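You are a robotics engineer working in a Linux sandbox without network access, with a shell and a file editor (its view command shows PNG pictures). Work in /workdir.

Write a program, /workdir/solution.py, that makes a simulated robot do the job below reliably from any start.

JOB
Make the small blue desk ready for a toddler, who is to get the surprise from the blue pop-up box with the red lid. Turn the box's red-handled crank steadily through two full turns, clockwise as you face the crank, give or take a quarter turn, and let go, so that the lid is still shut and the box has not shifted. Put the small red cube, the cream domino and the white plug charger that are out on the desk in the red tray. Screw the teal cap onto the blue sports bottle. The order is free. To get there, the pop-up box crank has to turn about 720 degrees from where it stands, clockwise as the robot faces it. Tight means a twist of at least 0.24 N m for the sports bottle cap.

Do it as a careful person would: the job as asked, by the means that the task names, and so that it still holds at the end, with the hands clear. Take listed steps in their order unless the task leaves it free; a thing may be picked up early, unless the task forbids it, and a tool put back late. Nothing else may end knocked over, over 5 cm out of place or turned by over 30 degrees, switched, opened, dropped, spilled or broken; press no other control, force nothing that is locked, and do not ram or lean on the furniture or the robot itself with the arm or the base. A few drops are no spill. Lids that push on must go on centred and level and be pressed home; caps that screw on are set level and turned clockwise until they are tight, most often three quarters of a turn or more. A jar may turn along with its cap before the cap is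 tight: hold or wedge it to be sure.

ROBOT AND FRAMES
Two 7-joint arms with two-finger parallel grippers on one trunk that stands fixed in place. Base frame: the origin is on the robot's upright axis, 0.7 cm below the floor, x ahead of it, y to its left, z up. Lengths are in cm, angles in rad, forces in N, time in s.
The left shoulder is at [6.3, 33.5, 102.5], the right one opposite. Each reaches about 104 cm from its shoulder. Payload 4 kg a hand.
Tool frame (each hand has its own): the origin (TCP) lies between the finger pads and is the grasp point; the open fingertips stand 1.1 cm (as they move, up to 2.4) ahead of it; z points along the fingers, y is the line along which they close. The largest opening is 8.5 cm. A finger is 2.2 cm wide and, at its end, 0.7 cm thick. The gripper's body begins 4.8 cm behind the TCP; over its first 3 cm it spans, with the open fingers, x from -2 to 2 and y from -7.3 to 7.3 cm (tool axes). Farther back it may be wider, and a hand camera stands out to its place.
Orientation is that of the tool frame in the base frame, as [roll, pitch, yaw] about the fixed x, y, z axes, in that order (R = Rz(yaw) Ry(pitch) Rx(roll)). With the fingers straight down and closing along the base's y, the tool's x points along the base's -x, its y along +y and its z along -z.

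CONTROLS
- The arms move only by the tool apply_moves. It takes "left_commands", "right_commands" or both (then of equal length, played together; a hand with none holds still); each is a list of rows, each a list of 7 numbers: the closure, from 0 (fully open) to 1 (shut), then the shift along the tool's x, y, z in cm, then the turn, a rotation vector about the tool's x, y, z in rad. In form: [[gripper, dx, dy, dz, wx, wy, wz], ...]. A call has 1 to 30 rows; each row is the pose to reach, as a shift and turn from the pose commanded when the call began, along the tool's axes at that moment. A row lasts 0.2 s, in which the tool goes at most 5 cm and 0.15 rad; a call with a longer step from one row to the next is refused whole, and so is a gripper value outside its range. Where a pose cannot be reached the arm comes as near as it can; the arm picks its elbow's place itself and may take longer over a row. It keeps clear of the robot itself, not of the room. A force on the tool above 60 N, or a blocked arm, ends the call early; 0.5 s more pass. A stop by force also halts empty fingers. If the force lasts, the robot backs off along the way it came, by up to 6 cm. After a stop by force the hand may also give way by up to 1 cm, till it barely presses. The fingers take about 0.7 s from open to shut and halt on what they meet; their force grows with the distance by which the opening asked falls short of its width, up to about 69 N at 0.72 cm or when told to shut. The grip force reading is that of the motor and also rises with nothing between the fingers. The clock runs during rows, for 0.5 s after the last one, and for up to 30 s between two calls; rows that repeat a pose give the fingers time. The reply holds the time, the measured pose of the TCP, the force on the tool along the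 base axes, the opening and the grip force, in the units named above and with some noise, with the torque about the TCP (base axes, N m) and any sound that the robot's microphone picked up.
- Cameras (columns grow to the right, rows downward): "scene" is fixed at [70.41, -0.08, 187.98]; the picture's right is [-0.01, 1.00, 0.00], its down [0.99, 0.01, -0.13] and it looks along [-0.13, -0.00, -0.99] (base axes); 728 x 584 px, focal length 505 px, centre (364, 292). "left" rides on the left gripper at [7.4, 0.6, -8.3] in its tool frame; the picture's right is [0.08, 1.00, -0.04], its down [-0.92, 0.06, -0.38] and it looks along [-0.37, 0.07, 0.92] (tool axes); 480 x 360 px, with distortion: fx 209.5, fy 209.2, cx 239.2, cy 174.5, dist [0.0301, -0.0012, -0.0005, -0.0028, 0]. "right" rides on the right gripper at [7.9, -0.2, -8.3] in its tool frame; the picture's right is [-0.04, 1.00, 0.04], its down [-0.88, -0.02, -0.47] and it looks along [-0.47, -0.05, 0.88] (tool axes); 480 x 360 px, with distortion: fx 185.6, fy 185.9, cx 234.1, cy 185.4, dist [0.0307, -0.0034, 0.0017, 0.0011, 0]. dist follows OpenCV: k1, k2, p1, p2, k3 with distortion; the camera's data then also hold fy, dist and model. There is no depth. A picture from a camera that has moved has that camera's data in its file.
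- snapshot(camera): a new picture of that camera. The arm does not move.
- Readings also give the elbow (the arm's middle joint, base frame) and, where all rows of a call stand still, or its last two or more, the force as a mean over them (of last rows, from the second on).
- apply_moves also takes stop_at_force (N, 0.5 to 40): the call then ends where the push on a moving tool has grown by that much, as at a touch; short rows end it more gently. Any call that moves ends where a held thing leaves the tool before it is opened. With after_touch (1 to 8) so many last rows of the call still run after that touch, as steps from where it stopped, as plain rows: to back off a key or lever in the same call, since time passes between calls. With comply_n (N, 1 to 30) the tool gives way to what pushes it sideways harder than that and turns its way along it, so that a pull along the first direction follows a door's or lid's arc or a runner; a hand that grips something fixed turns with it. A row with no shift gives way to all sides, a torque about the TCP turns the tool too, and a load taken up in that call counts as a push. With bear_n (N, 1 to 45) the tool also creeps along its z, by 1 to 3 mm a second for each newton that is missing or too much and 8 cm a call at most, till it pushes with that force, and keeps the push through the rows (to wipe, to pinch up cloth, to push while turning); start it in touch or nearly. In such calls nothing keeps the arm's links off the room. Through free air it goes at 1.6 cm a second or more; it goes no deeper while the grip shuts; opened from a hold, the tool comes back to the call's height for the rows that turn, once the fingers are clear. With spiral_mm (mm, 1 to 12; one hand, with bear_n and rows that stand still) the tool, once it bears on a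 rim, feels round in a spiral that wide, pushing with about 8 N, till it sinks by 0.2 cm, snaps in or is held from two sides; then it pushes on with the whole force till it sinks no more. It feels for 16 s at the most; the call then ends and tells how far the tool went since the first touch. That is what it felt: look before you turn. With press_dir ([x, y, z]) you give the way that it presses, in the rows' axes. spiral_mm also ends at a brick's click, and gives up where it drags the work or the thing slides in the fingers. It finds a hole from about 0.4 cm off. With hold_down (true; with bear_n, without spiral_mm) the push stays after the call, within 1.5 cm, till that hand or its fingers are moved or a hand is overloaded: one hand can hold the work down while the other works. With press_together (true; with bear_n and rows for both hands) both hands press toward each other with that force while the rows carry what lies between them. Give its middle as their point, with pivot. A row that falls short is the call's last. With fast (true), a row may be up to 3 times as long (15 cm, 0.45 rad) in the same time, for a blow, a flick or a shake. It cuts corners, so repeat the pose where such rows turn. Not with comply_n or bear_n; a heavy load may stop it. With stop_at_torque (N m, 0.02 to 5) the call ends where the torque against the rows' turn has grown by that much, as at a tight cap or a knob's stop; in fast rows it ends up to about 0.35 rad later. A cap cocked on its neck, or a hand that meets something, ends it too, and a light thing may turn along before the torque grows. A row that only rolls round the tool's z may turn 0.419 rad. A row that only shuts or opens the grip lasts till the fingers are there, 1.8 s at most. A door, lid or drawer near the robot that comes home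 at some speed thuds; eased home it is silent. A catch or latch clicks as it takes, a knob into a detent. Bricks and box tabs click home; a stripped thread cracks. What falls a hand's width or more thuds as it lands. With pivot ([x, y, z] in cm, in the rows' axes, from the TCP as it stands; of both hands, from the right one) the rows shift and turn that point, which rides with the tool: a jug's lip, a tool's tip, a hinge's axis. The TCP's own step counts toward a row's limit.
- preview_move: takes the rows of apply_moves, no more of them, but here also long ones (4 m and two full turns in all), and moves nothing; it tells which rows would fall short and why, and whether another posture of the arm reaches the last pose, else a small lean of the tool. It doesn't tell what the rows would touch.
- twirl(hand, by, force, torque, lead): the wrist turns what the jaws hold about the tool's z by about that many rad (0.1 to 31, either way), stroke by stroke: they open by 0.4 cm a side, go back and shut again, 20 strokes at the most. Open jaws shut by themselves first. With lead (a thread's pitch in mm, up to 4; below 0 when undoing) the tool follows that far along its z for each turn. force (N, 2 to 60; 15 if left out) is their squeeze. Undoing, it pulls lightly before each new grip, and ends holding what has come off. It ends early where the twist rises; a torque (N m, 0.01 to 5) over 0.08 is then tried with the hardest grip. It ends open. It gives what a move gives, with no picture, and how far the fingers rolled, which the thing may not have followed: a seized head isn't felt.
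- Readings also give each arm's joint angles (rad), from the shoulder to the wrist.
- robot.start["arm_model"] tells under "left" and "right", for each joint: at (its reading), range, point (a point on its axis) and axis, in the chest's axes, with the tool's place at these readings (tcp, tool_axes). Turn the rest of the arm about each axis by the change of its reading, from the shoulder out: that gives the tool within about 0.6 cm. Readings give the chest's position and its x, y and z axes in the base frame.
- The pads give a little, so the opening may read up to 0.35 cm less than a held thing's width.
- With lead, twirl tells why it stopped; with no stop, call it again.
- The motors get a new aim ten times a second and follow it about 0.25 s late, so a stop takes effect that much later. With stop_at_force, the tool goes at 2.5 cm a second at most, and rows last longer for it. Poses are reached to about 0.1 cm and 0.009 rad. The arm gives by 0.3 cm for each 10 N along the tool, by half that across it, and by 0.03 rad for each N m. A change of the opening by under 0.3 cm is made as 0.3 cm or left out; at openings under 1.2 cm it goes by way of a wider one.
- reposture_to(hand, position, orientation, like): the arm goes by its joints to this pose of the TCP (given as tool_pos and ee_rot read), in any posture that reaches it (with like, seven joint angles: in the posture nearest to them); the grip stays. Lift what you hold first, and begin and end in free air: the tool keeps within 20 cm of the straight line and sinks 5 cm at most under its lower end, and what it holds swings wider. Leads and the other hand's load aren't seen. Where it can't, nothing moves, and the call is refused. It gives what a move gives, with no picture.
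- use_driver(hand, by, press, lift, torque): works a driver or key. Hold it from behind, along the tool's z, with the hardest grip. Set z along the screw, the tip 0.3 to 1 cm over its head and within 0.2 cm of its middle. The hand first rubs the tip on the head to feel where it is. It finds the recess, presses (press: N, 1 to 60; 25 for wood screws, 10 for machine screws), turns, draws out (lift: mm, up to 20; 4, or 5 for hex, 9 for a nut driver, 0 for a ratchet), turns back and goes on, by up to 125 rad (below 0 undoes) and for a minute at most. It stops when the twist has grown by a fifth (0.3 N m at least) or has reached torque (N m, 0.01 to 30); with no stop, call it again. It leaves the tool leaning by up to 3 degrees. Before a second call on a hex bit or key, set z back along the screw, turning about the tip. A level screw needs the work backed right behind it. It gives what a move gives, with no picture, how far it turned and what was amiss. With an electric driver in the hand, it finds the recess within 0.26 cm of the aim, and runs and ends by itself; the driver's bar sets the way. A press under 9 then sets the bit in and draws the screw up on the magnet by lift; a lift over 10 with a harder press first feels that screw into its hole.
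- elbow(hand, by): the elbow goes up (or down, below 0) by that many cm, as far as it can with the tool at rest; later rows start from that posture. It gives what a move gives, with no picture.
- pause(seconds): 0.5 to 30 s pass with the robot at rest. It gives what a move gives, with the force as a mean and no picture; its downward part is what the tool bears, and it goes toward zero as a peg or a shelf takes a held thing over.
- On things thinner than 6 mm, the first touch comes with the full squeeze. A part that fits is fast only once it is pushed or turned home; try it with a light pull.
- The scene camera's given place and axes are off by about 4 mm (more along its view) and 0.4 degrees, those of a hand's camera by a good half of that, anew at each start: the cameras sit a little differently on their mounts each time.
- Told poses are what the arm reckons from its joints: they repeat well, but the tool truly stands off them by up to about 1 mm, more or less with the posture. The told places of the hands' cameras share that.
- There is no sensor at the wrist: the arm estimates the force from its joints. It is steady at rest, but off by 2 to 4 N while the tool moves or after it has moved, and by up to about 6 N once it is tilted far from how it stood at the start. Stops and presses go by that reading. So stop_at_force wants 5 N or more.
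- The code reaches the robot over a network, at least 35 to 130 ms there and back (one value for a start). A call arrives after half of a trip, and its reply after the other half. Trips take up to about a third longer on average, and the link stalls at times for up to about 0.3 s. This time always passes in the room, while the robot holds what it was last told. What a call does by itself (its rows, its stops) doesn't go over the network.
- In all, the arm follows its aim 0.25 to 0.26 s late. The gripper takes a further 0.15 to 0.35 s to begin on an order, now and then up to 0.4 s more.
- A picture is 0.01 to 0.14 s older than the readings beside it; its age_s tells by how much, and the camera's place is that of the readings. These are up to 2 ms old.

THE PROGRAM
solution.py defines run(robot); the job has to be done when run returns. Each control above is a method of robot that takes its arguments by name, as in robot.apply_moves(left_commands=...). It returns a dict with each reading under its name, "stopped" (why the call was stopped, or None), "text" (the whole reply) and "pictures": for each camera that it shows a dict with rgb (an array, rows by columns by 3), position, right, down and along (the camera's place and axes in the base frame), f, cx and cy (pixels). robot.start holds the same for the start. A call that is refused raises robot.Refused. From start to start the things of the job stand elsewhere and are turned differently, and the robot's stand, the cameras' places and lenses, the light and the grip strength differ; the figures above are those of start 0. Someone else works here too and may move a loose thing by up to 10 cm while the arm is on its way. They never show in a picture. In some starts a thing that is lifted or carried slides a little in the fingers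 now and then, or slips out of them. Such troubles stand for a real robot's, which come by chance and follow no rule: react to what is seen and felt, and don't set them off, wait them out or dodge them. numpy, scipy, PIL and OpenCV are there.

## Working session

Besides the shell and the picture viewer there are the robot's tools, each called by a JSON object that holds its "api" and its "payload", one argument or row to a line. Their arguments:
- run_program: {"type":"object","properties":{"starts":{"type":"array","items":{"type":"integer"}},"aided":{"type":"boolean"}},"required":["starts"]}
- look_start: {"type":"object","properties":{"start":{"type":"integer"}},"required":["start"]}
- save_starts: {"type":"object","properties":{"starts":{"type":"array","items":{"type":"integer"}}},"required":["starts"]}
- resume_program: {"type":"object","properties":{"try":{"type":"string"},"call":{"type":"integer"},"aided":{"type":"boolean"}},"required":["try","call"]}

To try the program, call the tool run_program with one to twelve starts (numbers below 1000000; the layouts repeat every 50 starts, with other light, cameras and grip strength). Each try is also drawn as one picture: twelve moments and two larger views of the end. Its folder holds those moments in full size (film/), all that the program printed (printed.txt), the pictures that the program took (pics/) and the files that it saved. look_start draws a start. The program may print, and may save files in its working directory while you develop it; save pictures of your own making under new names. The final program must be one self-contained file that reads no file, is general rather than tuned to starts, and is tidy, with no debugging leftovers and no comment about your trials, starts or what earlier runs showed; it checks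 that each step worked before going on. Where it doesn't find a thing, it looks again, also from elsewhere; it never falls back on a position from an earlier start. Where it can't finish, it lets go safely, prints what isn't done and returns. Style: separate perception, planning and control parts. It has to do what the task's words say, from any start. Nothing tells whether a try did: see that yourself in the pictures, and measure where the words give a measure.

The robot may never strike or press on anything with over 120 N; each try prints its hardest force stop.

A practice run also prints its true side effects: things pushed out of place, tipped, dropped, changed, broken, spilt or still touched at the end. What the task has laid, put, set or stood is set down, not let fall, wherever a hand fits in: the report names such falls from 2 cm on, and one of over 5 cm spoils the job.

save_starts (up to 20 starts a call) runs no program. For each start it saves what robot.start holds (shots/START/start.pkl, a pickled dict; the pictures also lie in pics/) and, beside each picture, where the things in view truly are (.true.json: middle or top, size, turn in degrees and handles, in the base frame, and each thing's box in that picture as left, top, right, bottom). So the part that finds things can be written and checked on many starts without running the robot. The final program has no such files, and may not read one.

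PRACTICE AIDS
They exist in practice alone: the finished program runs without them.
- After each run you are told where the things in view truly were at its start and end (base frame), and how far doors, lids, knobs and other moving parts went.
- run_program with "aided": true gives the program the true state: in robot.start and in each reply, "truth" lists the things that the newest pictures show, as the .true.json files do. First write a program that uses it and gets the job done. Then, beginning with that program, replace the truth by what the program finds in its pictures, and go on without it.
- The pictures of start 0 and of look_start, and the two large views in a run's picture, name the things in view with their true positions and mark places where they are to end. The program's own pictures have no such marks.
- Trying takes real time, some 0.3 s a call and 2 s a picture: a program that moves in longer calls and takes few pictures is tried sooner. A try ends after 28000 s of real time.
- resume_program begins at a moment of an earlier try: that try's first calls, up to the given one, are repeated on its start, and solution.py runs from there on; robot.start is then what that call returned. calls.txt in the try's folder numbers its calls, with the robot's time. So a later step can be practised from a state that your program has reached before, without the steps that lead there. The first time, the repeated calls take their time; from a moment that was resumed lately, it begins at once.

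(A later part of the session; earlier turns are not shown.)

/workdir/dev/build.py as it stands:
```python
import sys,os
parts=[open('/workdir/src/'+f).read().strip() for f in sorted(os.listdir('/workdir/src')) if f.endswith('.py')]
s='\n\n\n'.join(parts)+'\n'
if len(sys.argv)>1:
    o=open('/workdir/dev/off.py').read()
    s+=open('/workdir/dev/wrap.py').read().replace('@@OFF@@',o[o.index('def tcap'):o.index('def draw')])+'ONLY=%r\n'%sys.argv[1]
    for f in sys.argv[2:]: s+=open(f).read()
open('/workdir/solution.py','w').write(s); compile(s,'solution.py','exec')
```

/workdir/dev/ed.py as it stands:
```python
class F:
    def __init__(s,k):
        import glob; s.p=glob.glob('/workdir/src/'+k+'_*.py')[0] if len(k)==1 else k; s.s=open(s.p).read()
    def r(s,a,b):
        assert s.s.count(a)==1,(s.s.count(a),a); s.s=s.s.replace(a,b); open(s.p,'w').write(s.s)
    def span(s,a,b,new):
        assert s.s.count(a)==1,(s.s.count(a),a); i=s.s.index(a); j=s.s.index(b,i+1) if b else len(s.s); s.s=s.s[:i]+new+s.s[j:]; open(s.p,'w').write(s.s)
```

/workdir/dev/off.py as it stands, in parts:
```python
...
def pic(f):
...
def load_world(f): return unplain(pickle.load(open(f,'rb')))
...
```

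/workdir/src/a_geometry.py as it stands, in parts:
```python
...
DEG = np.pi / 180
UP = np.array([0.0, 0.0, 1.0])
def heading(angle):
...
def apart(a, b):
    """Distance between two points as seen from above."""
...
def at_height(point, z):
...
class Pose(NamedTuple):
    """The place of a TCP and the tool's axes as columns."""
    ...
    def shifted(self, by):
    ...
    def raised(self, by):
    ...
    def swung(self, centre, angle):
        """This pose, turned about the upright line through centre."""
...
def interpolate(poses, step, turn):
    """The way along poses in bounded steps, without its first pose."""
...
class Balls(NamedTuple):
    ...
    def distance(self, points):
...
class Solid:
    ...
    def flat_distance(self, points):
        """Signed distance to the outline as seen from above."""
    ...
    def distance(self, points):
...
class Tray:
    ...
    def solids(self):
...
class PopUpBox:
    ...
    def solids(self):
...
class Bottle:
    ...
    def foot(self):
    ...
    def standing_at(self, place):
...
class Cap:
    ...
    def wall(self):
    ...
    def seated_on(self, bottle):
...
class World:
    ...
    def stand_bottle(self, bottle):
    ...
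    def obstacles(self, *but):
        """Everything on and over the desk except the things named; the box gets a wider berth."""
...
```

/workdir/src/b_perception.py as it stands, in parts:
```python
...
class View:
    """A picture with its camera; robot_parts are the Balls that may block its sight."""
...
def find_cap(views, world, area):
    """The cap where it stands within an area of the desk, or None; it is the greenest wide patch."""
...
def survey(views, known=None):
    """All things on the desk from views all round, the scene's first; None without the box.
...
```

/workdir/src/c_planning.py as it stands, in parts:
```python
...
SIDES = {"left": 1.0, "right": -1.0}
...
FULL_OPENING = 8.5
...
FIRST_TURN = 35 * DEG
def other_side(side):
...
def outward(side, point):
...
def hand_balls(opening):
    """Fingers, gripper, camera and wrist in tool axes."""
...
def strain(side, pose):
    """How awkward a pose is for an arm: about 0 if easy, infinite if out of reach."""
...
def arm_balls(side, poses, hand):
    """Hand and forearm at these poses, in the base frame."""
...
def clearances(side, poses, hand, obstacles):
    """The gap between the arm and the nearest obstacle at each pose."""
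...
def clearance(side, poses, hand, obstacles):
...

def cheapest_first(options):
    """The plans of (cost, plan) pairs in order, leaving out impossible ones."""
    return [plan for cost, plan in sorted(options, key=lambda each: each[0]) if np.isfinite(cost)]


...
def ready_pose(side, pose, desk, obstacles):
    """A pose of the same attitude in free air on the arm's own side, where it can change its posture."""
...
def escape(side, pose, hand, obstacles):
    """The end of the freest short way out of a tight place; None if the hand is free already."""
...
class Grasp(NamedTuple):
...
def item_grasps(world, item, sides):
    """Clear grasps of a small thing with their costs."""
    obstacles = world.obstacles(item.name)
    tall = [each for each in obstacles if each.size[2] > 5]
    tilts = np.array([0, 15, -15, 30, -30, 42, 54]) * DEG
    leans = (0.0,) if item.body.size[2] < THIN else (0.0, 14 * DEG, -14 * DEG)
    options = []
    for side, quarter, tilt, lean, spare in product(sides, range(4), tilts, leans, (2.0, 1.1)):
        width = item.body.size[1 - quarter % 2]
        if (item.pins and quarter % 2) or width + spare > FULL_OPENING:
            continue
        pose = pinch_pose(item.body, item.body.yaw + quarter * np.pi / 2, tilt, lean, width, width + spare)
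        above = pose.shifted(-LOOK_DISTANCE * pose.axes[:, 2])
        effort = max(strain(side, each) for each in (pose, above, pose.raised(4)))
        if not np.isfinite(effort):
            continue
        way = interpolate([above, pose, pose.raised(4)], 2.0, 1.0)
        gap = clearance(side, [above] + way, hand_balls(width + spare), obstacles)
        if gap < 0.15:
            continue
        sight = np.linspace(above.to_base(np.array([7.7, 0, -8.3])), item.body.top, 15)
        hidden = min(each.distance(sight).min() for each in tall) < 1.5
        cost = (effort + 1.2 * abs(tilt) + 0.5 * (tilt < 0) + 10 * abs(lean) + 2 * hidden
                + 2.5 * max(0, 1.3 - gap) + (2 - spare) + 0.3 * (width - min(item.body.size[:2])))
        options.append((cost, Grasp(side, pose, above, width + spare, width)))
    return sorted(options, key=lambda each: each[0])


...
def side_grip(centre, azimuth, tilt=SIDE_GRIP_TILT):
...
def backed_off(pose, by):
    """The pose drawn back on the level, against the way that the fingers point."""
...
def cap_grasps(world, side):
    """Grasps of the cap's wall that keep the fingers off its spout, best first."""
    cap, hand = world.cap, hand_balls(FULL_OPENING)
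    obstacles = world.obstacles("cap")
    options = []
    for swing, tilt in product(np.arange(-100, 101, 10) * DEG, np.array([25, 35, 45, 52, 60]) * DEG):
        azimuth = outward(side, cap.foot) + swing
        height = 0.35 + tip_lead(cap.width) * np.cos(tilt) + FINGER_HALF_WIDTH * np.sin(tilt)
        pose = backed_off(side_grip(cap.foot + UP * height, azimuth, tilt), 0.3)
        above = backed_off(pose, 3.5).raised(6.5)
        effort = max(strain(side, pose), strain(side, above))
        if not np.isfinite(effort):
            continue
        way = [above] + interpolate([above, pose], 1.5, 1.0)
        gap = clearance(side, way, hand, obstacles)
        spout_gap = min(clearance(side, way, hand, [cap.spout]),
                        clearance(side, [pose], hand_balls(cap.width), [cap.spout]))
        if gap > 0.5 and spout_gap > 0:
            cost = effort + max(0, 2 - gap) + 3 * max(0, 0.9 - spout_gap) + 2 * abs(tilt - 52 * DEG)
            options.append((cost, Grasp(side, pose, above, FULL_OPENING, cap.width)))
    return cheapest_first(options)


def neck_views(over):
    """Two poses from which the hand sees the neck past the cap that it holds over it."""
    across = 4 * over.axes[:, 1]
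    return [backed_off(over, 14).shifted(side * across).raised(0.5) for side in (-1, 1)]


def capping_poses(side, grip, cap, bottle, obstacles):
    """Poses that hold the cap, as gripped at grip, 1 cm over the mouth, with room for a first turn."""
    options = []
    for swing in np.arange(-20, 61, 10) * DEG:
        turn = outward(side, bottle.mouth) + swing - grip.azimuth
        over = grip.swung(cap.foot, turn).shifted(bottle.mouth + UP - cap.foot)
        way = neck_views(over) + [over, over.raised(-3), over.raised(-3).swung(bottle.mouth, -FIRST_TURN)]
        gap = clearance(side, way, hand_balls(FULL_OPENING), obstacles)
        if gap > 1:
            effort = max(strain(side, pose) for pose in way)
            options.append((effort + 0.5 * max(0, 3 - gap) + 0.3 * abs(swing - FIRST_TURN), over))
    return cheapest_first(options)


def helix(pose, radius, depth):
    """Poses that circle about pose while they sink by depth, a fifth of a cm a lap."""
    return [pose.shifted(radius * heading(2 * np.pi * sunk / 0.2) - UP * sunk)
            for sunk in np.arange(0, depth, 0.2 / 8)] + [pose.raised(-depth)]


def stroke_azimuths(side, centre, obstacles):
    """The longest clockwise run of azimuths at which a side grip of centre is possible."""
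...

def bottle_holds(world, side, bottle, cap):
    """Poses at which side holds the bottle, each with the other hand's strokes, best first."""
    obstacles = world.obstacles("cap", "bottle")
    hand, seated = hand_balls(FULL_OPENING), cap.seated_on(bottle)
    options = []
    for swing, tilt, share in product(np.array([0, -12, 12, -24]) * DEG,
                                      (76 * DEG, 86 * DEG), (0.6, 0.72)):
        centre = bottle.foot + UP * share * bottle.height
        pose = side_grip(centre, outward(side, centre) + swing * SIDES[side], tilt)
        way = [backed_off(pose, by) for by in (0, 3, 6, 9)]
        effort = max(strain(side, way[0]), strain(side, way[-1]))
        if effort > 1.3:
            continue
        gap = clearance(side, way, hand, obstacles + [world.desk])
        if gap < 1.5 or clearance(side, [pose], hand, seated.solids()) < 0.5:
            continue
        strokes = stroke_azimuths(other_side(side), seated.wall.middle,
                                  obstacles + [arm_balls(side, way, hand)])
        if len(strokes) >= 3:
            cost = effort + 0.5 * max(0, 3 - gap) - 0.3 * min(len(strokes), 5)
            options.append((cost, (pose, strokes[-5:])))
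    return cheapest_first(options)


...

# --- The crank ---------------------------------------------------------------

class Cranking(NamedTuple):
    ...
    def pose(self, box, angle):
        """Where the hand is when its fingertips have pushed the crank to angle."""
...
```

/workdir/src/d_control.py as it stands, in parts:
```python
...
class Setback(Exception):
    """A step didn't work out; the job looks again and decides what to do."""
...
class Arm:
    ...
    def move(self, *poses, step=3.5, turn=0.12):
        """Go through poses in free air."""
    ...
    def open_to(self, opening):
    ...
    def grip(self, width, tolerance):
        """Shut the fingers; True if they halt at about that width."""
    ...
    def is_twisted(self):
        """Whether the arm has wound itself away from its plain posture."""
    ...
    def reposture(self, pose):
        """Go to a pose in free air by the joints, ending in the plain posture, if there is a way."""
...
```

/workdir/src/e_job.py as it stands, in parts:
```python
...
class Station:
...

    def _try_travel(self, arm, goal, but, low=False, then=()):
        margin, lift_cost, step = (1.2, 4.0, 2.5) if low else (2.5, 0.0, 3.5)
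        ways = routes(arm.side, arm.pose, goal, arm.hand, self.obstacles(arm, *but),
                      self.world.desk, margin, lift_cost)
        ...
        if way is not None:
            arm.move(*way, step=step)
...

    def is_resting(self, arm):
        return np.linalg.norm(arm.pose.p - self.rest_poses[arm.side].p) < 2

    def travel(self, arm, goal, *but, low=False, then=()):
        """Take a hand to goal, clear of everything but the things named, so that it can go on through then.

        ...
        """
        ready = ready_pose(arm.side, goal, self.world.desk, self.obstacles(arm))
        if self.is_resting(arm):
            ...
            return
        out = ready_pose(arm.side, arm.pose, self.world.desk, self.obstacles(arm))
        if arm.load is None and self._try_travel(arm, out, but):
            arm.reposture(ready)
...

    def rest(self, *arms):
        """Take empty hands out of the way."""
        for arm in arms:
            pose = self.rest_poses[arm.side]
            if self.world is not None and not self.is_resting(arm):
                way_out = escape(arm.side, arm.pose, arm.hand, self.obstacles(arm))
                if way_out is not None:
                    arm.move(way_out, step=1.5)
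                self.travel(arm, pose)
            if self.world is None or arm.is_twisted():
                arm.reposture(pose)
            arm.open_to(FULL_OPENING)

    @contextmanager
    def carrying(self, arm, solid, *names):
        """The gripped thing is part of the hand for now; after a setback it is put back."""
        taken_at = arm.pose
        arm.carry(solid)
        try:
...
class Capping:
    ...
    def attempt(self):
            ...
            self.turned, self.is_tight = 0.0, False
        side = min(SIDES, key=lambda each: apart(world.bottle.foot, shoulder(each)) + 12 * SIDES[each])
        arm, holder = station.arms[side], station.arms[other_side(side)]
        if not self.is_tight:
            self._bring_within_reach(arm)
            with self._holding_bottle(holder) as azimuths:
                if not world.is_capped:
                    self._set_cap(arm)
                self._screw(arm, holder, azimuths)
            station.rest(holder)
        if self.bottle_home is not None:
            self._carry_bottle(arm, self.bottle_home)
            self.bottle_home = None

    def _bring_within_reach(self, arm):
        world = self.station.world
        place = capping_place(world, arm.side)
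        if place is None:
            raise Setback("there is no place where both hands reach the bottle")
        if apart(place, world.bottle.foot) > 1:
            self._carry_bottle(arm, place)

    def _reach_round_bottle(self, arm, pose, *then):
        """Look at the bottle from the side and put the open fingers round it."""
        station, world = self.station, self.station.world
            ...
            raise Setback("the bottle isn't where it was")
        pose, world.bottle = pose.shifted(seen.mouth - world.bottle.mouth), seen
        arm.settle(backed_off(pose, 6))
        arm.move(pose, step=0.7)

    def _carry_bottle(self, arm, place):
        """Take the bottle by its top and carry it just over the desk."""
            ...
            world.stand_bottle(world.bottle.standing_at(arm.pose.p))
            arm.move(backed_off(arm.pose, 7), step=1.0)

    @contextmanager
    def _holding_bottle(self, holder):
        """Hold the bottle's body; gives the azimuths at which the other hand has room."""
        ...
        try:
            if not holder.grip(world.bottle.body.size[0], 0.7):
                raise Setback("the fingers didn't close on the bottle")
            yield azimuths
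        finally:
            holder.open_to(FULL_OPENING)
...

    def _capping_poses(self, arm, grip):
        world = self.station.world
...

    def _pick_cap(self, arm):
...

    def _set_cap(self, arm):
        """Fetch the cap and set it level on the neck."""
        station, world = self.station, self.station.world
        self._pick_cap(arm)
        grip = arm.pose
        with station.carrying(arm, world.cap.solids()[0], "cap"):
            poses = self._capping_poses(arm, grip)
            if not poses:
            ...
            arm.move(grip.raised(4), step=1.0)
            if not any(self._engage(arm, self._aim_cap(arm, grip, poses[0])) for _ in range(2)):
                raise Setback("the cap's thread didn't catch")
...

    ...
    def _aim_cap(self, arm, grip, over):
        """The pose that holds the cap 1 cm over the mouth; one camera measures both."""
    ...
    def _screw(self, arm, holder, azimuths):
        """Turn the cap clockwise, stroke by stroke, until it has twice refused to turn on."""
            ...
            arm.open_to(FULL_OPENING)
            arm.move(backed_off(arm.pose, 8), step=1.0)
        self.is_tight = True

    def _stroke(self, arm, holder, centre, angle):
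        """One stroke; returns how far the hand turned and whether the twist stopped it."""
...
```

```bash
cd /workdir && cat dev/off.py dev/t7.py; ls runs/018_start0 | head -30; grep -E "^ +([6-9]|1[0-9]|2[0-9]|3[0-2]) " runs/018_start0/log.txt | cut -c1-200; python3 - <<'E'
import pickle
s=pickle.load(open('/workdir/shots/0/start.pkl','rb'))
print(s['arm_model']['right']['range'])
E
```

```text
import sys,json,glob,time,os
exec('\n'.join(open('/workdir/src/'+f).read() for f in sorted(os.listdir('/workdir/src')) if f.endswith('.py')))
np.set_printoptions(precision=2,suppress=True,linewidth=200)
def pic(f):
    c=json.load(open(f[:-3]+'json')); c['rgb']=cv2.imread(f)[...,::-1]; return c
def tcap(t):
    y=t['yaw']*DEG
    return Cap(at_height(np.array(t['centre'])-heading(y)*(t['size'][0]-t['size'][1])/2,t['foot_top_z'][0]),t['size'][1],y)
NAMES={'cube':'cube block','domino':'domino','charger':'plug charger'}
def f1(*a): return ' '.join('%.1f'%x for x in np.hstack(a))
def errors(w,T):
    o=[]
    L=T.get('pop-up box lid'); C=T.get('pop-up box crank')
    o.append('lev '+f1(w.level-T['domino tray']['foot_top_z'][0]))
    if L: o.append('lid '+f1(w.box.lid_top-L['centre']))
    if C: o.append('hdl '+f1(w.box.handle-C['handles'][0],(w.box.yaw-bearing(C['axis']))/DEG))
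    t=T.get('sports bottle')
    if t: o.append('bot '+(f1(w.bottle.mouth-at_height(t['centre'],t['foot_top_z'][1])) if w.bottle else 'NONE'))
    t=T.get('sports bottle cap')
    if t: o.append('cap '+(f1((w.cap.foot-tcap(t).foot)[:2])+' %d'%(wrap(w.cap.yaw-tcap(t).yaw)/DEG) if w.cap else 'NONE'))
    t=T['domino tray']
    o.append('tray '+(f1((w.tray.outer.foot-t['centre'])[:2],w.tray.outer.size[0]-t['size'][0],wrap(2*(w.tray.outer.yaw-t['yaw']*DEG))/2/DEG) if w.tray else 'NONE'))
    for n,k in (('cube',4),('domino',2),('charger',1)):
        t=T.get(NAMES[n]); i=w.items.get(n)
        if t: o.append(n[:3]+' '+(f1((i.whole.foot-t['centre'])[:2],i.whole.size[2]-t['size'][2])+' %d'%(wrap(k*(i.body.yaw-t['yaw']*DEG))/k/DEG) if i else 'NONE'))
    return '|'.join(o)
def draw(v,parts,sc=1,col=(0,255,255),im=None):
    if im is None: im=cv2.resize(v.rgb[...,::-1].astype(np.uint8),None,fx=sc,fy=sc,interpolation=cv2.INTER_CUBIC)
    for P in parts:
        h=cv2.convexHull((((v.project(P)+.5)*sc-.5)*8).astype(np.int32)); cv2.polylines(im,[h],True,col,1,cv2.LINE_AA,3)
    return im
import pickle
def unplain(x):
    if isinstance(x,tuple) and len(x)==3 and isinstance(x[0],str) and x[0]=='@': return globals()[x[1]](**{k:unplain(v) for k,v in x[2].items()})
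    if isinstance(x,dict): return {k:unplain(v) for k,v in x.items()}
    if isinstance(x,list): return [unplain(v) for v in x]
    return x
def load_world(f): return unplain(pickle.load(open(f,'rb')))
def crop(v,parts,c,sc,half=150,mask=None):
    im=None if mask is None else cv2.resize(np.dstack([np.clip(v.shade(mask)*200,0,255)]*2+[v.mask(mask)*255]).astype(np.uint8),None,fx=sc,fy=sc)
    im=draw(v,parts,sc,im=im); p=(v.project(c)*sc).astype(int); im=cv2.copyMakeBorder(im,900,900,900,900,0); p=np.clip(p,-600,np.array(im.shape[1::-1])-1200)+900
    return im[p[1]-half:p[1]+half,p[0]-half:p[0]+half]
def grid_of(ims,n):
    ims=ims+[ims[0]*0]*(-len(ims)%n); return np.vstack([np.hstack(ims[i:i+n]) for i in range(0,len(ims),n)])
exec(open('/workdir/dev/off.py').read())
for D in sorted(glob.glob('runs/011_*')):
    V=[View(pic(sorted(glob.glob(D+f'/pics/*{c}.png'))[-1])) for c in ('scene','left','right')]
    w=survey(V); o=[D[14:]]
    if w.cap is None: w.cap=find_cap(V[:2],w,w.desk)
    for n in ITEM_NAMES:
        t=time.time(); it=w.items[n]; sp=tray_spots(w,it,n=='cube'); g=plan_transfer(w,it,sp,SIDES)
        if g:
            c,(p,spot)=set_down_poses(w,it,g[0],sp,1)[0]; 
            r=next(routes(g[0].side,g[0].pose.raised(3),p.raised(3.2),loaded_hand(g[0].width,g[0].pose,it.whole),w.obstacles(n)+[w.desk],w.desk,1.2,4),None)
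            w.items[n]=it.lying_as(spot)
            o.append('%s %s t%d c%.1f h%s %.0fs'%(n[:3],g[0].side[0],np.arccos(-g[0].pose.axes[2,2])/DEG,c,r and '%.0f'%(max(x.p[2] for x in r)-g[0].pose.p[2]),time.time()-t))
        else: o.append(n[:3]+' NONE %d %d %.0fs'%(len(item_grasps(w,it,SIDES)),len(sp),time.time()-t))
    t=time.time(); p=capping_place(w,'right'); o.append('bot %s -> %s %.0fs'%(w.bottle.foot[:2].round(),None if p is None else (p-w.bottle.foot)[:2].round(),time.time()-t))
    t=time.time(); p=plan_cranking(w); o.append('crank %s %.0fs'%(p and (p[0][0].side[0],round(p[0][0].slant/DEG),round(p[0][0].roll/DEG),round(p[0][1][1]/DEG)),time.time()-t))
    print(' | '.join(o))
calls.txt
film
film.png
log.txt
offsets.pkl
pics
printed.txt
solution.py
truth005.json
truth035.json
truth050.json
truth066.json
truth113.json
truth128.json
truth144.json
truth160.json
world005.pkl
world035.pkl
world050.pkl
world066.pkl
world113.pkl
world128.pkl
world144.pkl
world160.pkl
    6 R reposture<travel<_reach_round_bottle<_carry_ t 19.4 [62.05, -23.09, 118.36] F [-0.4, 0.7, -1.6] Tz -0.23 0.22 w 8.53 0.0 J 0.1 0.1 -0.0 2.2 0.0 -0.5 -0.0 E 144 
    8 R move<_try_travel<travel<_reach_round_bottle t 21.4 [74.28, -20.76, 102.24] F [1.9, 1.3, -1.2] Tz -0.13 0.34 w 8.53 0.0 J 0.2 0.6 -0.0 2.0 0.0 -1.0 -0.0 E 136 
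    9 snap right view<_reach_round_bottle<_carry_bottle
    10 R move<settle<_reach_round_bottle t 22.4 [76.85, -20.05, 102.53] F [0.8, 0.5, -1.2] Tz -0.03 0.33 w 8.53 0.0  
    11 R move<_reach_round_bottle<_carry_bottle t 24.8 [82.71, -19.03, 102.51] F [1.2, 0.8, -1.0] Tz 0.06 0.32 w 8.53 0.0  
    12 R grip<_carry_bottle<_bring_within_reach t 26.9 [82.73, -18.98, 102.56] F [0.7, 1.1, -0.9] Tz 0.11 0.33 w 5.64 66.7  
    13 R move<_carry_bottle<_bring_within_reach t 28.0 [82.81, -18.93, 103.08] F [0.5, 0.3, -6.2] Tz 0.03 0.33 w 5.64 66.7  
    14 R move<_carry_bottle<_bring_within_reach t 29.2 [80.18, -18.42, 103.22] F [0.4, 0.9, -6.2] Tz -0.19 0.35 w 5.64 67.3  
    15 R feel<_carry_bottle t 30.6 [80.21, -18.41, 102.61] F [0.1, 0.4, -3.5] Tz -0.07 0.34 w 5.64 67.8  
    16 R open_to<_carry_bottle<_bring_within_reach t 31.9 [80.23, -18.43, 102.5] F [0.4, 0.4, -1.2] Tz -0.08 0.33 w 8.53 0.1  
    17 R move<_carry_bottle<_bring_within_reach t 33.9 [73.33, -19.68, 102.58] F [1.4, 0.7, -1.7] Tz -0.11 0.36 w 8.53 0.1  
    18 L reposture<travel<_reach_round_bottle<_holdin t 45.3 [62.04, 16.9, 118.37] F [-4.3, 2.3, 2.6] Tz -0.31 0.8 w 8.53 0.1 J -0.2 0.4 -0.0 1.8 1.6 -1.2 -1.1 E 141 
    20 L move<_try_travel<travel<_reach_round_bottle t 48.1 [75.39, -10.89, 95.92] F [-2.9, 2.5, 3.2] Tz -0.12 0.4 w 8.53 0.1 J 0.2 1.0 -0.1 1.4 1.1 -0.7 -0.6 E 125 
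    21 snap left view<_reach_round_bottle<_holding_bottle<__e
    22 L move<settle<_reach_round_bottle t 49.2 [76.92, -13.05, 96.05] F [-2.3, 3.6, 3.5] Tz -0.19 0.37 w 8.53 0.1  
    23 L move<_reach_round_bottle<_holding_bottle t 51.5 [79.94, -18.28, 96.15] F [-3.6, 4.0, 3.1] Tz -0.21 0.51 w 8.53 0.1  
    24 L grip<_holding_bottle<__enter__ t 54.5 [79.97, -18.21, 96.13] F [-3.1, 4.0, 3.2] Tz -0.21 0.34 w 7.53 67.0  
    25 L open_to<_holding_bottle<__exit__ t 57.1 [80.01, -18.26, 96.06] F [-2.6, 1.7, 3.3] Tz -0.2 0.53 w 8.53 0.0  
    26 L move<_holding_bottle<__exit__ t 59.5 [75.45, -10.45, 96.06] F [-2.1, 2.1, 2.4] Tz -0.21 0.19 w 8.53 0.0  
    28 L move<_try_travel<travel<rest t 63.9 [38.05, 31.32, 116.88] F [-2.1, -0.3, 0.7] Tz -0.23 0.23 w 8.53 0.0 J -0.4 -0.4 0.2 2.2 2.3 -1.0 -1.8 E 140 
    29 L reposture<rest<run t 76.9 [37.99, 31.34, 117.0] F [-2.0, -0.3, 1.5] Tz -0.11 0.25 w 8.53 0.0 J -0.7 -0.4 0.0 2.1 -0.9 1.2 1.4 E 140 
    31 R move<_try_travel<travel<rest t 81.5 [38.14, -28.56, 117.17] F [0.5, 1.2, -2.0] Tz -0.22 0.41 w 8.53 0.0 J -0.6 -0.5 0.0 2.1 2.3 -1.1 -1.8 E 140 
    32 R reposture<rest<run t 94.7 [38.05, -28.59, 117.04] F [-0.2, 1.9, -1.6] Tz -0.19 0.35 w 8.53 0.2 J -0.6 -0.5 -0.0 2.2 -0.9 1.1 1.4 E 140 
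[[-3.05433, 3.05433], [-2.19911, 2.19911], [-3.05433, 3.05433], [0.03491, 2.53073], [-3.05433, 3.05433], [-2.04204, 2.04204], [-3.05433, 3.05433]]
```

```bash
cd /workdir && cat > dev/t8.py <<'E'
exec(open('/workdir/dev/off.py').read())
for f in ('runs/018_start0/world035.pkl',sorted(glob.glob('runs/018_start1/world*'))[1],sorted(glob.glob('runs/018_start8/world*'))[1]):
    w=load_world(f); side='right'
    holds=bottle_holds(w,'left',w.bottle,w.cap)
    g=cap_grasps(w,side)
    print(f,len(holds),len(g),[(round(x.pose.azimuth/DEG),round(np.arccos(-x.pose.axes[2,2])/DEG)) for x in g[:8]])
    for hp,az in holds[:3]:
        hb=arm_balls('left',[hp],hand_balls(7.5)); grip=g[0].pose; cap=w.cap; bottle=w.bottle
        print(' hold',round(hp.azimuth/DEG),round(np.arccos(-hp.axes[2,2])/DEG),(hp.p-bottle.mouth)[2].round(1),np.array(az)/DEG)
        for swing in np.arange(-20, 61, 20) * DEG:
            turn = outward(side, bottle.mouth) + swing - grip.azimuth
            over = grip.swung(cap.foot, turn).shifted(bottle.mouth + UP - cap.foot)
            way = neck_views(over) + [over, over.raised(-3), over.raised(-3).swung(bottle.mouth, -FIRST_TURN)]
            print('   ',round(swing/DEG),clearances(side,way,hand_balls(8.5),[hb]),clearances(side,way,hand_balls(8.5),w.obstacles('cap','bottle')).min().round(1),np.array([strain(side,p) for p in way]))
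E
python3 dev/t8.py
```

```text
runs/018_start0/world035.pkl 1 36 [(-47, 25), (-57, 25), (-37, 35), (-37, 25), (-67, 25), (-77, 25), (83, 25), (93, 25)]
 hold -59 76 -7.7 [81.74 71.74 61.74]
    -20 [ 0.25  5.65  1.21 -0.86  1.48] 11.8 [0.09 0.08 1.02 0.69  inf]
    0 [ 4.96  9.13  0.55 -1.03  0.1 ] 11.8 [0.01 0.01 0.74 0.41 1.16]
    20 [ 8.97 10.78  0.59  0.05 -1.02] 11.8 [0.08 0.09 1.02 0.69 0.58]
    40 [11.55 12.41  0.72  0.86 -0.92] 12.1 [0.14 0.64  inf 1.36 0.44]
    60 [13.2  13.39  1.61  2.08  0.23] 11.4 [1.13  inf  inf  inf 0.83]
runs/018_start1/world037.pkl 1 48 [(82, 45), (102, 45), (92, 45), (102, 52), (82, 52), (92, 52), (102, 60), (82, 60)]
 hold -43 76 -6.7 [77.78 67.78 57.78]
    -20 [ 0.    5.53 -0.36 -2.53 -0.98] 9.3 [0.23 0.24 0.29 0.16  inf]
    0 [ 4.8   8.58 -0.14 -1.85 -1.29] 8.9 [0.09 0.09 0.   0.   1.04]
    20 [ 8.85 10.39  0.43 -0.31 -2.  ] 8.3 [0.24 0.23 0.29 0.16 0.12]
    40 [11.23 12.09  0.62  1.36 -1.47] 7.6 [0.25 0.56  inf 1.4  0.05]
    60 [12.89 13.01  1.49  2.33  0.23] 3.0 [ inf  inf  inf  inf 0.42]
runs/018_start8/world035.pkl 1 27 [(-39, 25), (-39, 35), (-49, 25), (-59, 25), (-69, 25), (-79, 25), (-49, 35), (-99, 25)]
 hold -68 76 -7.6 [70.54 60.54 50.54]
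    -20 [-0.25  5.17  1.32 -0.78  1.55] 14.3 [0.1  0.08 0.07 0.07 0.64]
    0 [ 4.44  8.84  0.55 -1.07  0.28] 13.7 [0.02 0.02 0.   0.   0.11]
    20 [ 8.48 10.57  0.54 -0.07 -1.04] 13.0 [0.08 0.1  0.07 0.07 0.05]
    40 [11.27 12.15  0.68  0.75 -1.07] 12.6 [0.15 0.15 0.3  0.13 0.02]
    60 [12.95 13.28  1.45  1.96  0.07] 12.6 [0.19  inf 1.23 0.89 0.09]
```

```bash
cd /workdir && python3 - <<'E'
exec(open('/workdir/dev/ed.py').read())
c=F('c')
c.span("def capping_poses(","def helix",'''def capping_poses(side, grip, cap, bottle, obstacles):
    """Poses, with their costs, that hold the cap as gripped 1 cm over the mouth with room for a first turn."""
    options = []
    for swing in np.arange(-30, 71, 10) * DEG:
        turn = outward(side, bottle.mouth) + swing - grip.azimuth
        over = grip.swung(cap.foot, turn).shifted(bottle.mouth + UP - cap.foot)
        way = neck_views(over) + [over, over.raised(-3), over.raised(-3).swung(bottle.mouth, -FIRST_TURN)]
        effort = max(strain(side, pose) for pose in way)
        if np.isfinite(effort):
            gap = clearance(side, way, hand_balls(FULL_OPENING), obstacles)
            if gap > 0.8:
                options.append((effort + max(0, 2.5 - gap) + 0.2 * abs(swing - FIRST_TURN), over))
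    return by_cost(options)


''')
c.r('''def cheapest_first(options):
    """The plans of (cost, plan) pairs in order, leaving out impossible ones."""
    return [plan for cost, plan in sorted(options, key=lambda each: each[0]) if np.isfinite(cost)]
''','''def by_cost(options):
    """Pairs of (cost, plan) in order, leaving out impossible ones."""
    return sorted((each for each in options if np.isfinite(each[0])), key=lambda each: each[0])


def cheapest_first(options):
    return [plan for _, plan in by_cost(options)]
''')
c.s=c.s.replace("return sorted(options, key=lambda each: each[0])","return by_cost(options)")
c.r('''Grasp(side, pose, above, FULL_OPENING, cap.width)))
    return cheapest_first(options)''','''Grasp(side, pose, above, FULL_OPENING, cap.width)))
    return by_cost(options)''')
c.r("off its spout, best first.","off its spout, with their costs.")
c.span("def bottle_holds(","# --- The crank",'''def bottle_holds(world, side, bottle):
    """Poses at which side holds the bottle, each with the other hand's strokes and a cost."""
    obstacles = world.obstacles("cap", "bottle")
    hand, seated = hand_balls(FULL_OPENING), world.cap.seated_on(bottle)
    loose_cap = [] if world.is_capped else world.cap.solids()
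    options = []
    for swing, tilt, share in product(np.array([0, -12, 12, -24]) * DEG,
                                      (76 * DEG, 86 * DEG), (0.5, 0.6, 0.72)):
        centre = bottle.foot + UP * share * bottle.height
        pose = side_grip(centre, outward(side, centre) + swing * SIDES[side], tilt)
        way = [backed_off(pose, by) for by in (0, 3, 6, 9)]
        effort = max(strain(side, way[0]), strain(side, way[-1]))
        if effort > 1.3:
            continue
        gap = clearance(side, way, hand, obstacles + loose_cap + [world.desk])
        if gap < 1.5:
            continue
        strokes = stroke_azimuths(other_side(side), seated.wall.middle,
                                  obstacles + [arm_balls(side, [pose], hand)])
        if len(strokes) >= 3:
            cost = effort + 0.5 * max(0, 3 - gap) + 0.4 * max(0, 5 - len(strokes))
            spare = max(0, len(strokes) - 5) // 2
            options.append((cost, (pose, strokes[spare:spare + 5])))
    return by_cost(options)


def bottle_carries(world, place):
    """A hand and the side grips at both ends that take the bottle by its top straight to place."""
    obstacles = world.obstacles("bottle", "cap")
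    top = world.cap.wall.middle if world.is_capped else world.bottle.mouth - UP
    options = []
    for side, swing in product(SIDES, np.arange(-30, 31, 10) * DEG):
        start = side_grip(top, outward(side, top) + swing)
        end = Pose(at_height(place, top[2]), start.axes)
        way = [backed_off(start, 9), start, end, backed_off(end, 9)]
        effort = max(strain(side, pose) for pose in way)
        if np.isfinite(effort) and clearance(side, interpolate(way, 3.0, 1.0), hand_balls(FULL_OPENING), obstacles) > 1.5:
            options.append((effort + 0.3 * abs(swing), (side, start, end)))
    return cheapest_first(options)


def bottle_places(world):
    """The bottle's place and free places to which it can be carried, nearest first, with their costs."""
    bottle = world.bottle
    radius = bottle.BOOT_WIDTH * bottle.height / 2
    obstacles = world.obstacles("bottle", "cap") if world.is_capped else world.obstacles("bottle")
    yield 0.0, bottle.foot
    for far, angle in product(np.arange(4, 37, 4), np.arange(45, 316, 22.5) * DEG):
        place = bottle.foot + far * heading(angle)
        track = np.linspace(bottle.foot, place, 12) + UP * 0.5
        gaps = np.min([each.distance(track) for each in obstacles], axis=0) - radius
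        if (gaps.min() > min(1.5, gaps[0] - 0.1) and gaps[-1] > 2
                and world.desk.flat_distance(place) < -radius - 2):
            yield 1.5 + far / 15, place


class CappingPlan(NamedTuple):
    """Side fetches the cap with grasp and turns it through strokes; the other hand holds the bottle."""
    side: str
    place: np.ndarray
    hold: Pose
    strokes: list
    grasp: Grasp


def capping_plans(world, side, place):
    """Ways, with their costs, in which side caps the bottle while it stands at place."""
    world = replace(world)
    world.stand_bottle(world.bottle.standing_at(place))
    holds = bottle_holds(world, other_side(side), world.bottle)[:3]
    if world.is_capped or not holds:
        return [(cost, CappingPlan(side, place, *hold, None)) for cost, hold in holds]
    hand, grasps, options = hand_balls(FULL_OPENING), cap_grasps(world, side), []
    for cost, (hold, strokes) in holds:
        holder = arm_balls(other_side(side), [hold], hand)
        clear = (each for each in grasps if clearance(side, [each[1].pose, each[1].above], hand, [holder]) > 3)
        for more, grasp in islice(clear, 4):
            poses = capping_poses(side, grasp.pose, world.cap, world.bottle,
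                                  world.obstacles("cap", "bottle") + [holder])
            if poses:
                options.append((cost + more + poses[0][0], CappingPlan(side, place, hold, strokes, grasp)))
    return options


def plan_capping(world):
    """Plans for capping the bottle, best first."""
    least = {side: 0.0 for side in SIDES}
    if not world.is_capped:
        least = {side: min([cost for cost, _ in cap_grasps(replace(world, bottle=None), side)], default=np.inf)
                 for side in SIDES}
    options = [(np.inf, None)]
    for (cost, place), side in product(bottle_places(world), SIDES):
        if cost + least[side] + 0.5 < min(each[0] for each in options) and (not cost or bottle_carries(world, place)):
            options += [(cost + more, plan) for more, plan in capping_plans(world, side, place)]
    return cheapest_first(options)


''')
E
grep -n "class World" -B2 -A62 src/a_geometry.py
cat > dev/t8.py <<'E'
exec(open('/workdir/dev/off.py').read())
from multiprocessing import Pool
def one(D):
    V=[View(pic(sorted(glob.glob(D+f'/pics/*{c}.png'))[-1])) for c in ('scene','left','right')]
    w=survey(V)
    if w.cap is None: w.cap=find_cap(V[:2],w,w.desk)
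    t=time.time(); P=plan_capping(w); t=time.time()-t
    if not P: return D+' NONE'
    p=P[0]; c=min(x[0] for x in capping_plans(w,p.side,p.place)); tl=lambda p:'%d/%d'%(p.azimuth/DEG,round(np.arccos(-p.axes[2,2])/DEG))
    return '%s %s lev %d %s shift %s hold %s %.2f strokes %d@%d grasp %s cost %.1f %.0fs'%(D[14:],w.bottle.foot[:2].round(),w.level,p.side,(p.place-w.bottle.foot)[:2].round(),tl(p.hold),(p.hold.p[2]-w.level)/w.bottle.height,len(p.strokes),p.strokes[0]/DEG,tl(p.grasp.pose),c,t)
for r in Pool(4).map(one,sorted(glob.glob('runs/011_*'))): print(r)
E
nproc; OMP_NUM_THREADS=1 python3 dev/t8.py
```

```text
368-
369-@dataclass(eq=False)
370:class World:
371-    """What is known of the desk; a thing that wasn't found is None or left out."""
372-    desk: Solid
373-    box: PopUpBox
374-    tray: Optional[Tray] = None
375-    bottle: Optional[Bottle] = None
376-    cap: Optional[Cap] = None
377-    items: dict = field(default_factory=dict)
378-    clutter: list = field(default_factory=list)
379-
380-    @property
381-    def level(self):
382-        return self.desk.top[2]
383-
384-    @property
385-    def is_capped(self):
386-        return self.cap is not None and self.cap.foot[2] > self.level + 10
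387-
388-    def raise_level(self, by):
389-        """Correct the desk's height, and with it that of the small things on it."""
390-        self.desk = replace(self.desk, size=tuple(self.desk.size + UP * by))
391-        for solid in [item.body for item in self.items.values()] + [self.tray.outer]:
392-            solid.foot = solid.foot + UP * by
393-        if self.bottle is not None:
394-            self.bottle.height -= by
395-
396-    def stand_bottle(self, bottle):
397-        self.bottle = bottle
398-        if self.is_capped:
399-            self.cap = self.cap.seated_on(bottle)
400-
401-    def outline(self):
402-        """Points round the edge of the desk's top."""
403-        return Solid(self.desk.top, (*self.desk.size[:2], 0), self.desk.yaw).skin()
404-
405-    def room(self):
406-        """The wall behind the desk and the screen that hangs out from it."""
407-        depth, width, height = self.desk.size
408-        wall = self.desk.to_base((depth / 2 + 12, 0, 0))
409-        screen = self.desk.to_base((0.42 * depth + 10, 0, height + 0.93 * depth))
410-        return [Solid(foot, (20, 3 * width, 200), self.desk.yaw) for foot in (wall, screen)]
411-
412-    def obstacles(self, *but):
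413-        """Everything on and over the desk except the things named; the box gets a wider berth."""
414-        solids = self.room() + self.clutter
415-        for name in ("box", "tray", "bottle", "cap"):
416-            thing = getattr(self, name)
417-            if thing is not None and name not in but:
418-                solids += [each.grown(0.6 * (name == "box")) for each in thing.solids()]
419-        return solids + [item.whole for name, item in self.items.items() if name not in but]
420-
421-
2
1 [85.  5.] lev 66 left shift [-7. -3.] hold 50/86 0.50 strokes 5@-33 grasp -62/25 cost 2.0 47s
14 [ 77. -51.] lev 67 right shift [ 0. 28.] hold -62/86 0.50 strokes 5@68 grasp 85/52 cost 0.9 11s
2 [ 65. -52.] lev 75 right shift [ 0. 12.] hold -75/76 0.72 strokes 5@63 grasp 58/45 cost 5.2 14s
4 [ 67. -40.] lev 76 right shift [ 9. 22.] hold -60/86 0.60 strokes 5@72 grasp -43/25 cost 1.9 17s
53 [ 84. -25.] lev 68 right shift [ 0. 16.] hold -52/86 0.50 strokes 5@67 grasp 76/45 cost 1.0 26s
56 [ 85. -10.] lev 66 right shift [-7.  3.] hold -53/76 0.72 strokes 5@80 grasp 96/60 cost 4.3 36s
60 [ 91. -23.] lev 67 right shift [-14.  33.] hold -42/86 0.50 strokes 5@81 grasp 76/52 cost 1.2 32s
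63 [ 89. -41.] lev 77 right shift [-8. 18.] hold -60/86 0.50 strokes 5@38 grasp -39/35 cost 1.8 8s
65 [ 80. -33.] lev 74 right shift [ 0. 20.] hold -56/86 0.50 strokes 5@45 grasp -42/25 cost 2.3 16s
66 [ 81. -12.] lev 67 right shift [3. 3.] hold -52/86 0.50 strokes 5@77 grasp 75/52 cost 1.1 14s
68 [ 71. -41.] lev 75 right shift [ 5. 11.] hold -54/86 0.50 strokes 5@42 grasp -47/25 cost 2.0 12s
8 [ 88. -45.] lev 76 right shift [-9. 22.] hold -61/86 0.72 strokes 5@78 grasp -38/25 cost 3.3 9s
```

```bash
cd /workdir && python3 - <<'E'
exec(open('/workdir/dev/ed.py').read())
c=F('c')
c.span("def capping_plans(","# --- The crank",'''def capping_plans(world, side, place, grasps):
    """Ways, with their costs, in which side caps the bottle while it stands at place."""
    world = replace(world)
    world.stand_bottle(world.bottle.standing_at(place))
    holds = bottle_holds(world, other_side(side), world.bottle)[:3]
    if world.is_capped:
        return [(cost, CappingPlan(side, place, *hold, None)) for cost, hold in holds]
    hand, options = hand_balls(FULL_OPENING), []
    for cost, (hold, strokes) in holds:
        holder = arm_balls(other_side(side), [hold], hand)
        near = world.bottle.solids() + [holder]
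        clear = (each for each in grasps if clearance(side, [each[1].pose, each[1].above], hand, near) > 2.5)
        for more, grasp in islice(clear, 3):
            poses = capping_poses(side, grasp.pose, world.cap, world.bottle,
                                  world.obstacles("cap", "bottle") + [holder])
            if poses:
                options.append((cost + more + poses[0][0], CappingPlan(side, place, hold, strokes, grasp)))
    return options


def plan_capping(world):
    """Plans for capping the bottle, best first."""
    grasps = {side: [(0.0, None)] if world.is_capped else cap_grasps(world, side) for side in SIDES}
    options, best = [], np.inf
    for (cost, place), side in product(bottle_places(world), filter(grasps.get, SIDES)):
        if cost + grasps[side][0][0] + 1.2 < best:
            plans = [(cost + more, plan) for more, plan in capping_plans(world, side, place, grasps[side])]
            if plans and (not cost or bottle_carries(world, place)):
                options += plans
                best = min(total for total, _ in options)
    return cheapest_first(options)


''')
c.r('''    obstacles = world.obstacles("cap")
    options = []
    for swing, tilt in product(np.arange(-100''','''    obstacles = world.obstacles("cap", "bottle")
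    options = []
    for swing, tilt in product(np.arange(-100''')
c.r("yield 1.5 + far / 15, place","yield 2.0 + far / 12, place")
c.r('''    across = 4 * over.axes[:, 1]
    return [backed_off(over, 14)''','''    across, back = 4 * over.axes[:, 1], 6 + 9 * np.arccos(-over.axes[2, 2])
    return [backed_off(over, back)''')
e=F('e')
e.span("        side = min(SIDES, key=lambda each: apart(world.bottle.foot","    def _reach_round_bottle",'''        if not self.is_tight:
            plan = self._plan()
            if apart(plan.place, world.bottle.foot) > 1:
                self._carry_bottle(plan.place)
            arm, holder = station.arms[plan.side], station.arms[other_side(plan.side)]
            with self._holding_bottle(holder, plan):
                if not world.is_capped:
                    self._set_cap(arm, plan.grasp)
                self._screw(arm, holder, plan.strokes)
            station.rest(holder, arm)
        if self.bottle_home is not None:
            self._carry_bottle(self.bottle_home)
            self.bottle_home = None

    def _plan(self):
        plans = plan_capping(self.station.world)
        if not plans:
            raise Setback("there is no place where both hands reach the bottle")
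        return plans[(self.attempts // 2) % len(plans)]

''')
e.span("    def _carry_bottle(","        end = Pose(at_height",'''    def _carry_bottle(self, place):
        """Take the bottle by its top and carry it just over the desk."""
        station, world = self.station, self.station.world
        carries = bottle_carries(world, place)
        if not carries:
            raise Setback("there is no clear way for the bottle")
        side, start, end = carries[0]
        arm = station.arms[side]
        self._reach_round_bottle(arm, start, end)
        top = world.cap.wall if world.is_capped else world.bottle.neck
''')
e.r("            arm.move(backed_off(arm.pose, 7), step=1.0)\n\n    @context","            arm.move(backed_off(arm.pose, 8), step=1.0)\n        station.rest(arm)\n\n    @context")
e.span("    def _holding_bottle(","        try:\n            if not holder.grip",'''    def _holding_bottle(self, holder, plan):
        world = self.station.world
        self._reach_round_bottle(holder, plan.hold.shifted(at_height(world.bottle.foot - plan.place, 0)))
''')
e.r("            yield azimuths\n","            yield\n")
e.span("    def _capping_poses(","        arm.open_to(FULL_OPENING)\n        station.travel(arm, grasp.above",'''    def _pick_cap(self, arm, grasp):
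        station, world = self.station, self.station.world
''')
e.r("def _set_cap(self, arm):","def _set_cap(self, arm, grasp):")
e.r("self._pick_cap(arm)\n","self._pick_cap(arm, grasp)\n")
e.r("poses = self._capping_poses(arm, grip)","poses = capping_poses(arm.side, grip, world.cap, world.bottle, station.obstacles(arm, \"cap\", \"bottle\"))")
e.r("self._aim_cap(arm, grip, poses[0])","self._aim_cap(arm, grip, poses[0][1])")
e.r("        pose, world.bottle = pose.shifted(seen.mouth - world.bottle.mouth), seen\n","        pose = pose.shifted(seen.mouth - world.bottle.mouth)\n        world.stand_bottle(seen)\n")
e.span("    def rest(","    @contextmanager\n    def carrying",'''    def rest(self, *arms):
        """Take empty hands out of the way."""
        for arm in arms:
            pose = self.rest_poses[arm.side]
            if self.world is not None and not self.is_resting(arm):
                way_out = escape(arm.side, arm.pose, arm.hand, self.obstacles(arm))
                if way_out is not None:
                    arm.move(way_out, step=1.5)
                if not self._try_travel(arm, self._ready_pose(arm, arm.pose)):
                    self.travel(arm, pose)
            if not self.is_resting(arm) or arm.is_twisted():
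                arm.reposture(pose)
            if not self.is_resting(arm):
                arm.move(pose)
            arm.open_to(FULL_OPENING)

''')
e.r("def _try_travel(self, arm, goal, but, low","def _try_travel(self, arm, goal, but=(), low")
e.r("ready = ready_pose(arm.side, goal, self.world.desk, self.obstacles(arm))","ready = self._ready_pose(arm, goal)")
e.r("        out = ready_pose(arm.side, arm.pose, self.world.desk, self.obstacles(arm))\n        if arm.load is None and self._try_travel(arm, out, but):","        if arm.load is None and self._try_travel(arm, self._ready_pose(arm, arm.pose), but):")
e.r("    def is_resting(","    def _ready_pose(self, arm, pose):\n        return ready_pose(arm.side, pose, self.world.desk, self.obstacles(arm))\n\n    def is_resting(")
E
sed -i 's/Pool(4)/Pool(2)/; s/capping_plans(w,p.side,p.place)/capping_plans(w,p.side,p.place,cap_grasps(w,p.side))/' dev/t8.py; OMP_NUM_THREADS=1 python3 dev/t8.py; python3 dev/build.py c
```

```text
1 [85.  5.] lev 66 left shift [-3.  3.] hold 52/86 0.50 strokes 5@-28 grasp -62/25 cost 2.6 4s
14 [ 77. -51.] lev 67 right shift [ 0. 28.] hold -62/86 0.50 strokes 5@68 grasp 85/52 cost 0.9 3s
2 [ 65. -52.] lev 75 right shift [ 0. 12.] hold -75/76 0.72 strokes 5@63 grasp 58/45 cost 5.2 3s
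4 [ 67. -40.] lev 76 right shift [ 6. 15.] hold -65/86 0.72 strokes 5@77 grasp -43/25 cost 2.9 3s
53 [ 84. -25.] lev 68 right shift [ 0. 16.] hold -52/86 0.50 strokes 5@67 grasp 76/45 cost 0.9 6s
56 [ 85. -10.] lev 66 right shift [-11.  11.] hold -49/76 0.72 strokes 5@96 grasp 76/52 cost 4.1 8s
60 [ 91. -23.] lev 67 right shift [-14.  33.] hold -42/86 0.50 strokes 5@81 grasp 76/52 cost 1.2 7s
63 [ 89. -41.] lev 77 right shift [-8. 18.] hold -60/86 0.60 strokes 5@78 grasp -39/25 cost 2.5 1s
65 [ 80. -33.] lev 74 right shift [ 0. 20.] hold -56/86 0.50 strokes 5@45 grasp -42/25 cost 2.3 3s
66 [ 81. -12.] lev 67 right shift [3. 3.] hold -52/86 0.50 strokes 5@77 grasp 75/52 cost 1.1 1s
68 [ 71. -41.] lev 75 right shift [-3.  7.] hold -71/86 0.72 strokes 5@69 grasp -47/25 cost 2.9 3s
8 [ 88. -45.] lev 76 right shift [-9. 22.] hold -61/86 0.72 strokes 5@78 grasp -38/25 cost 3.3 3s
```

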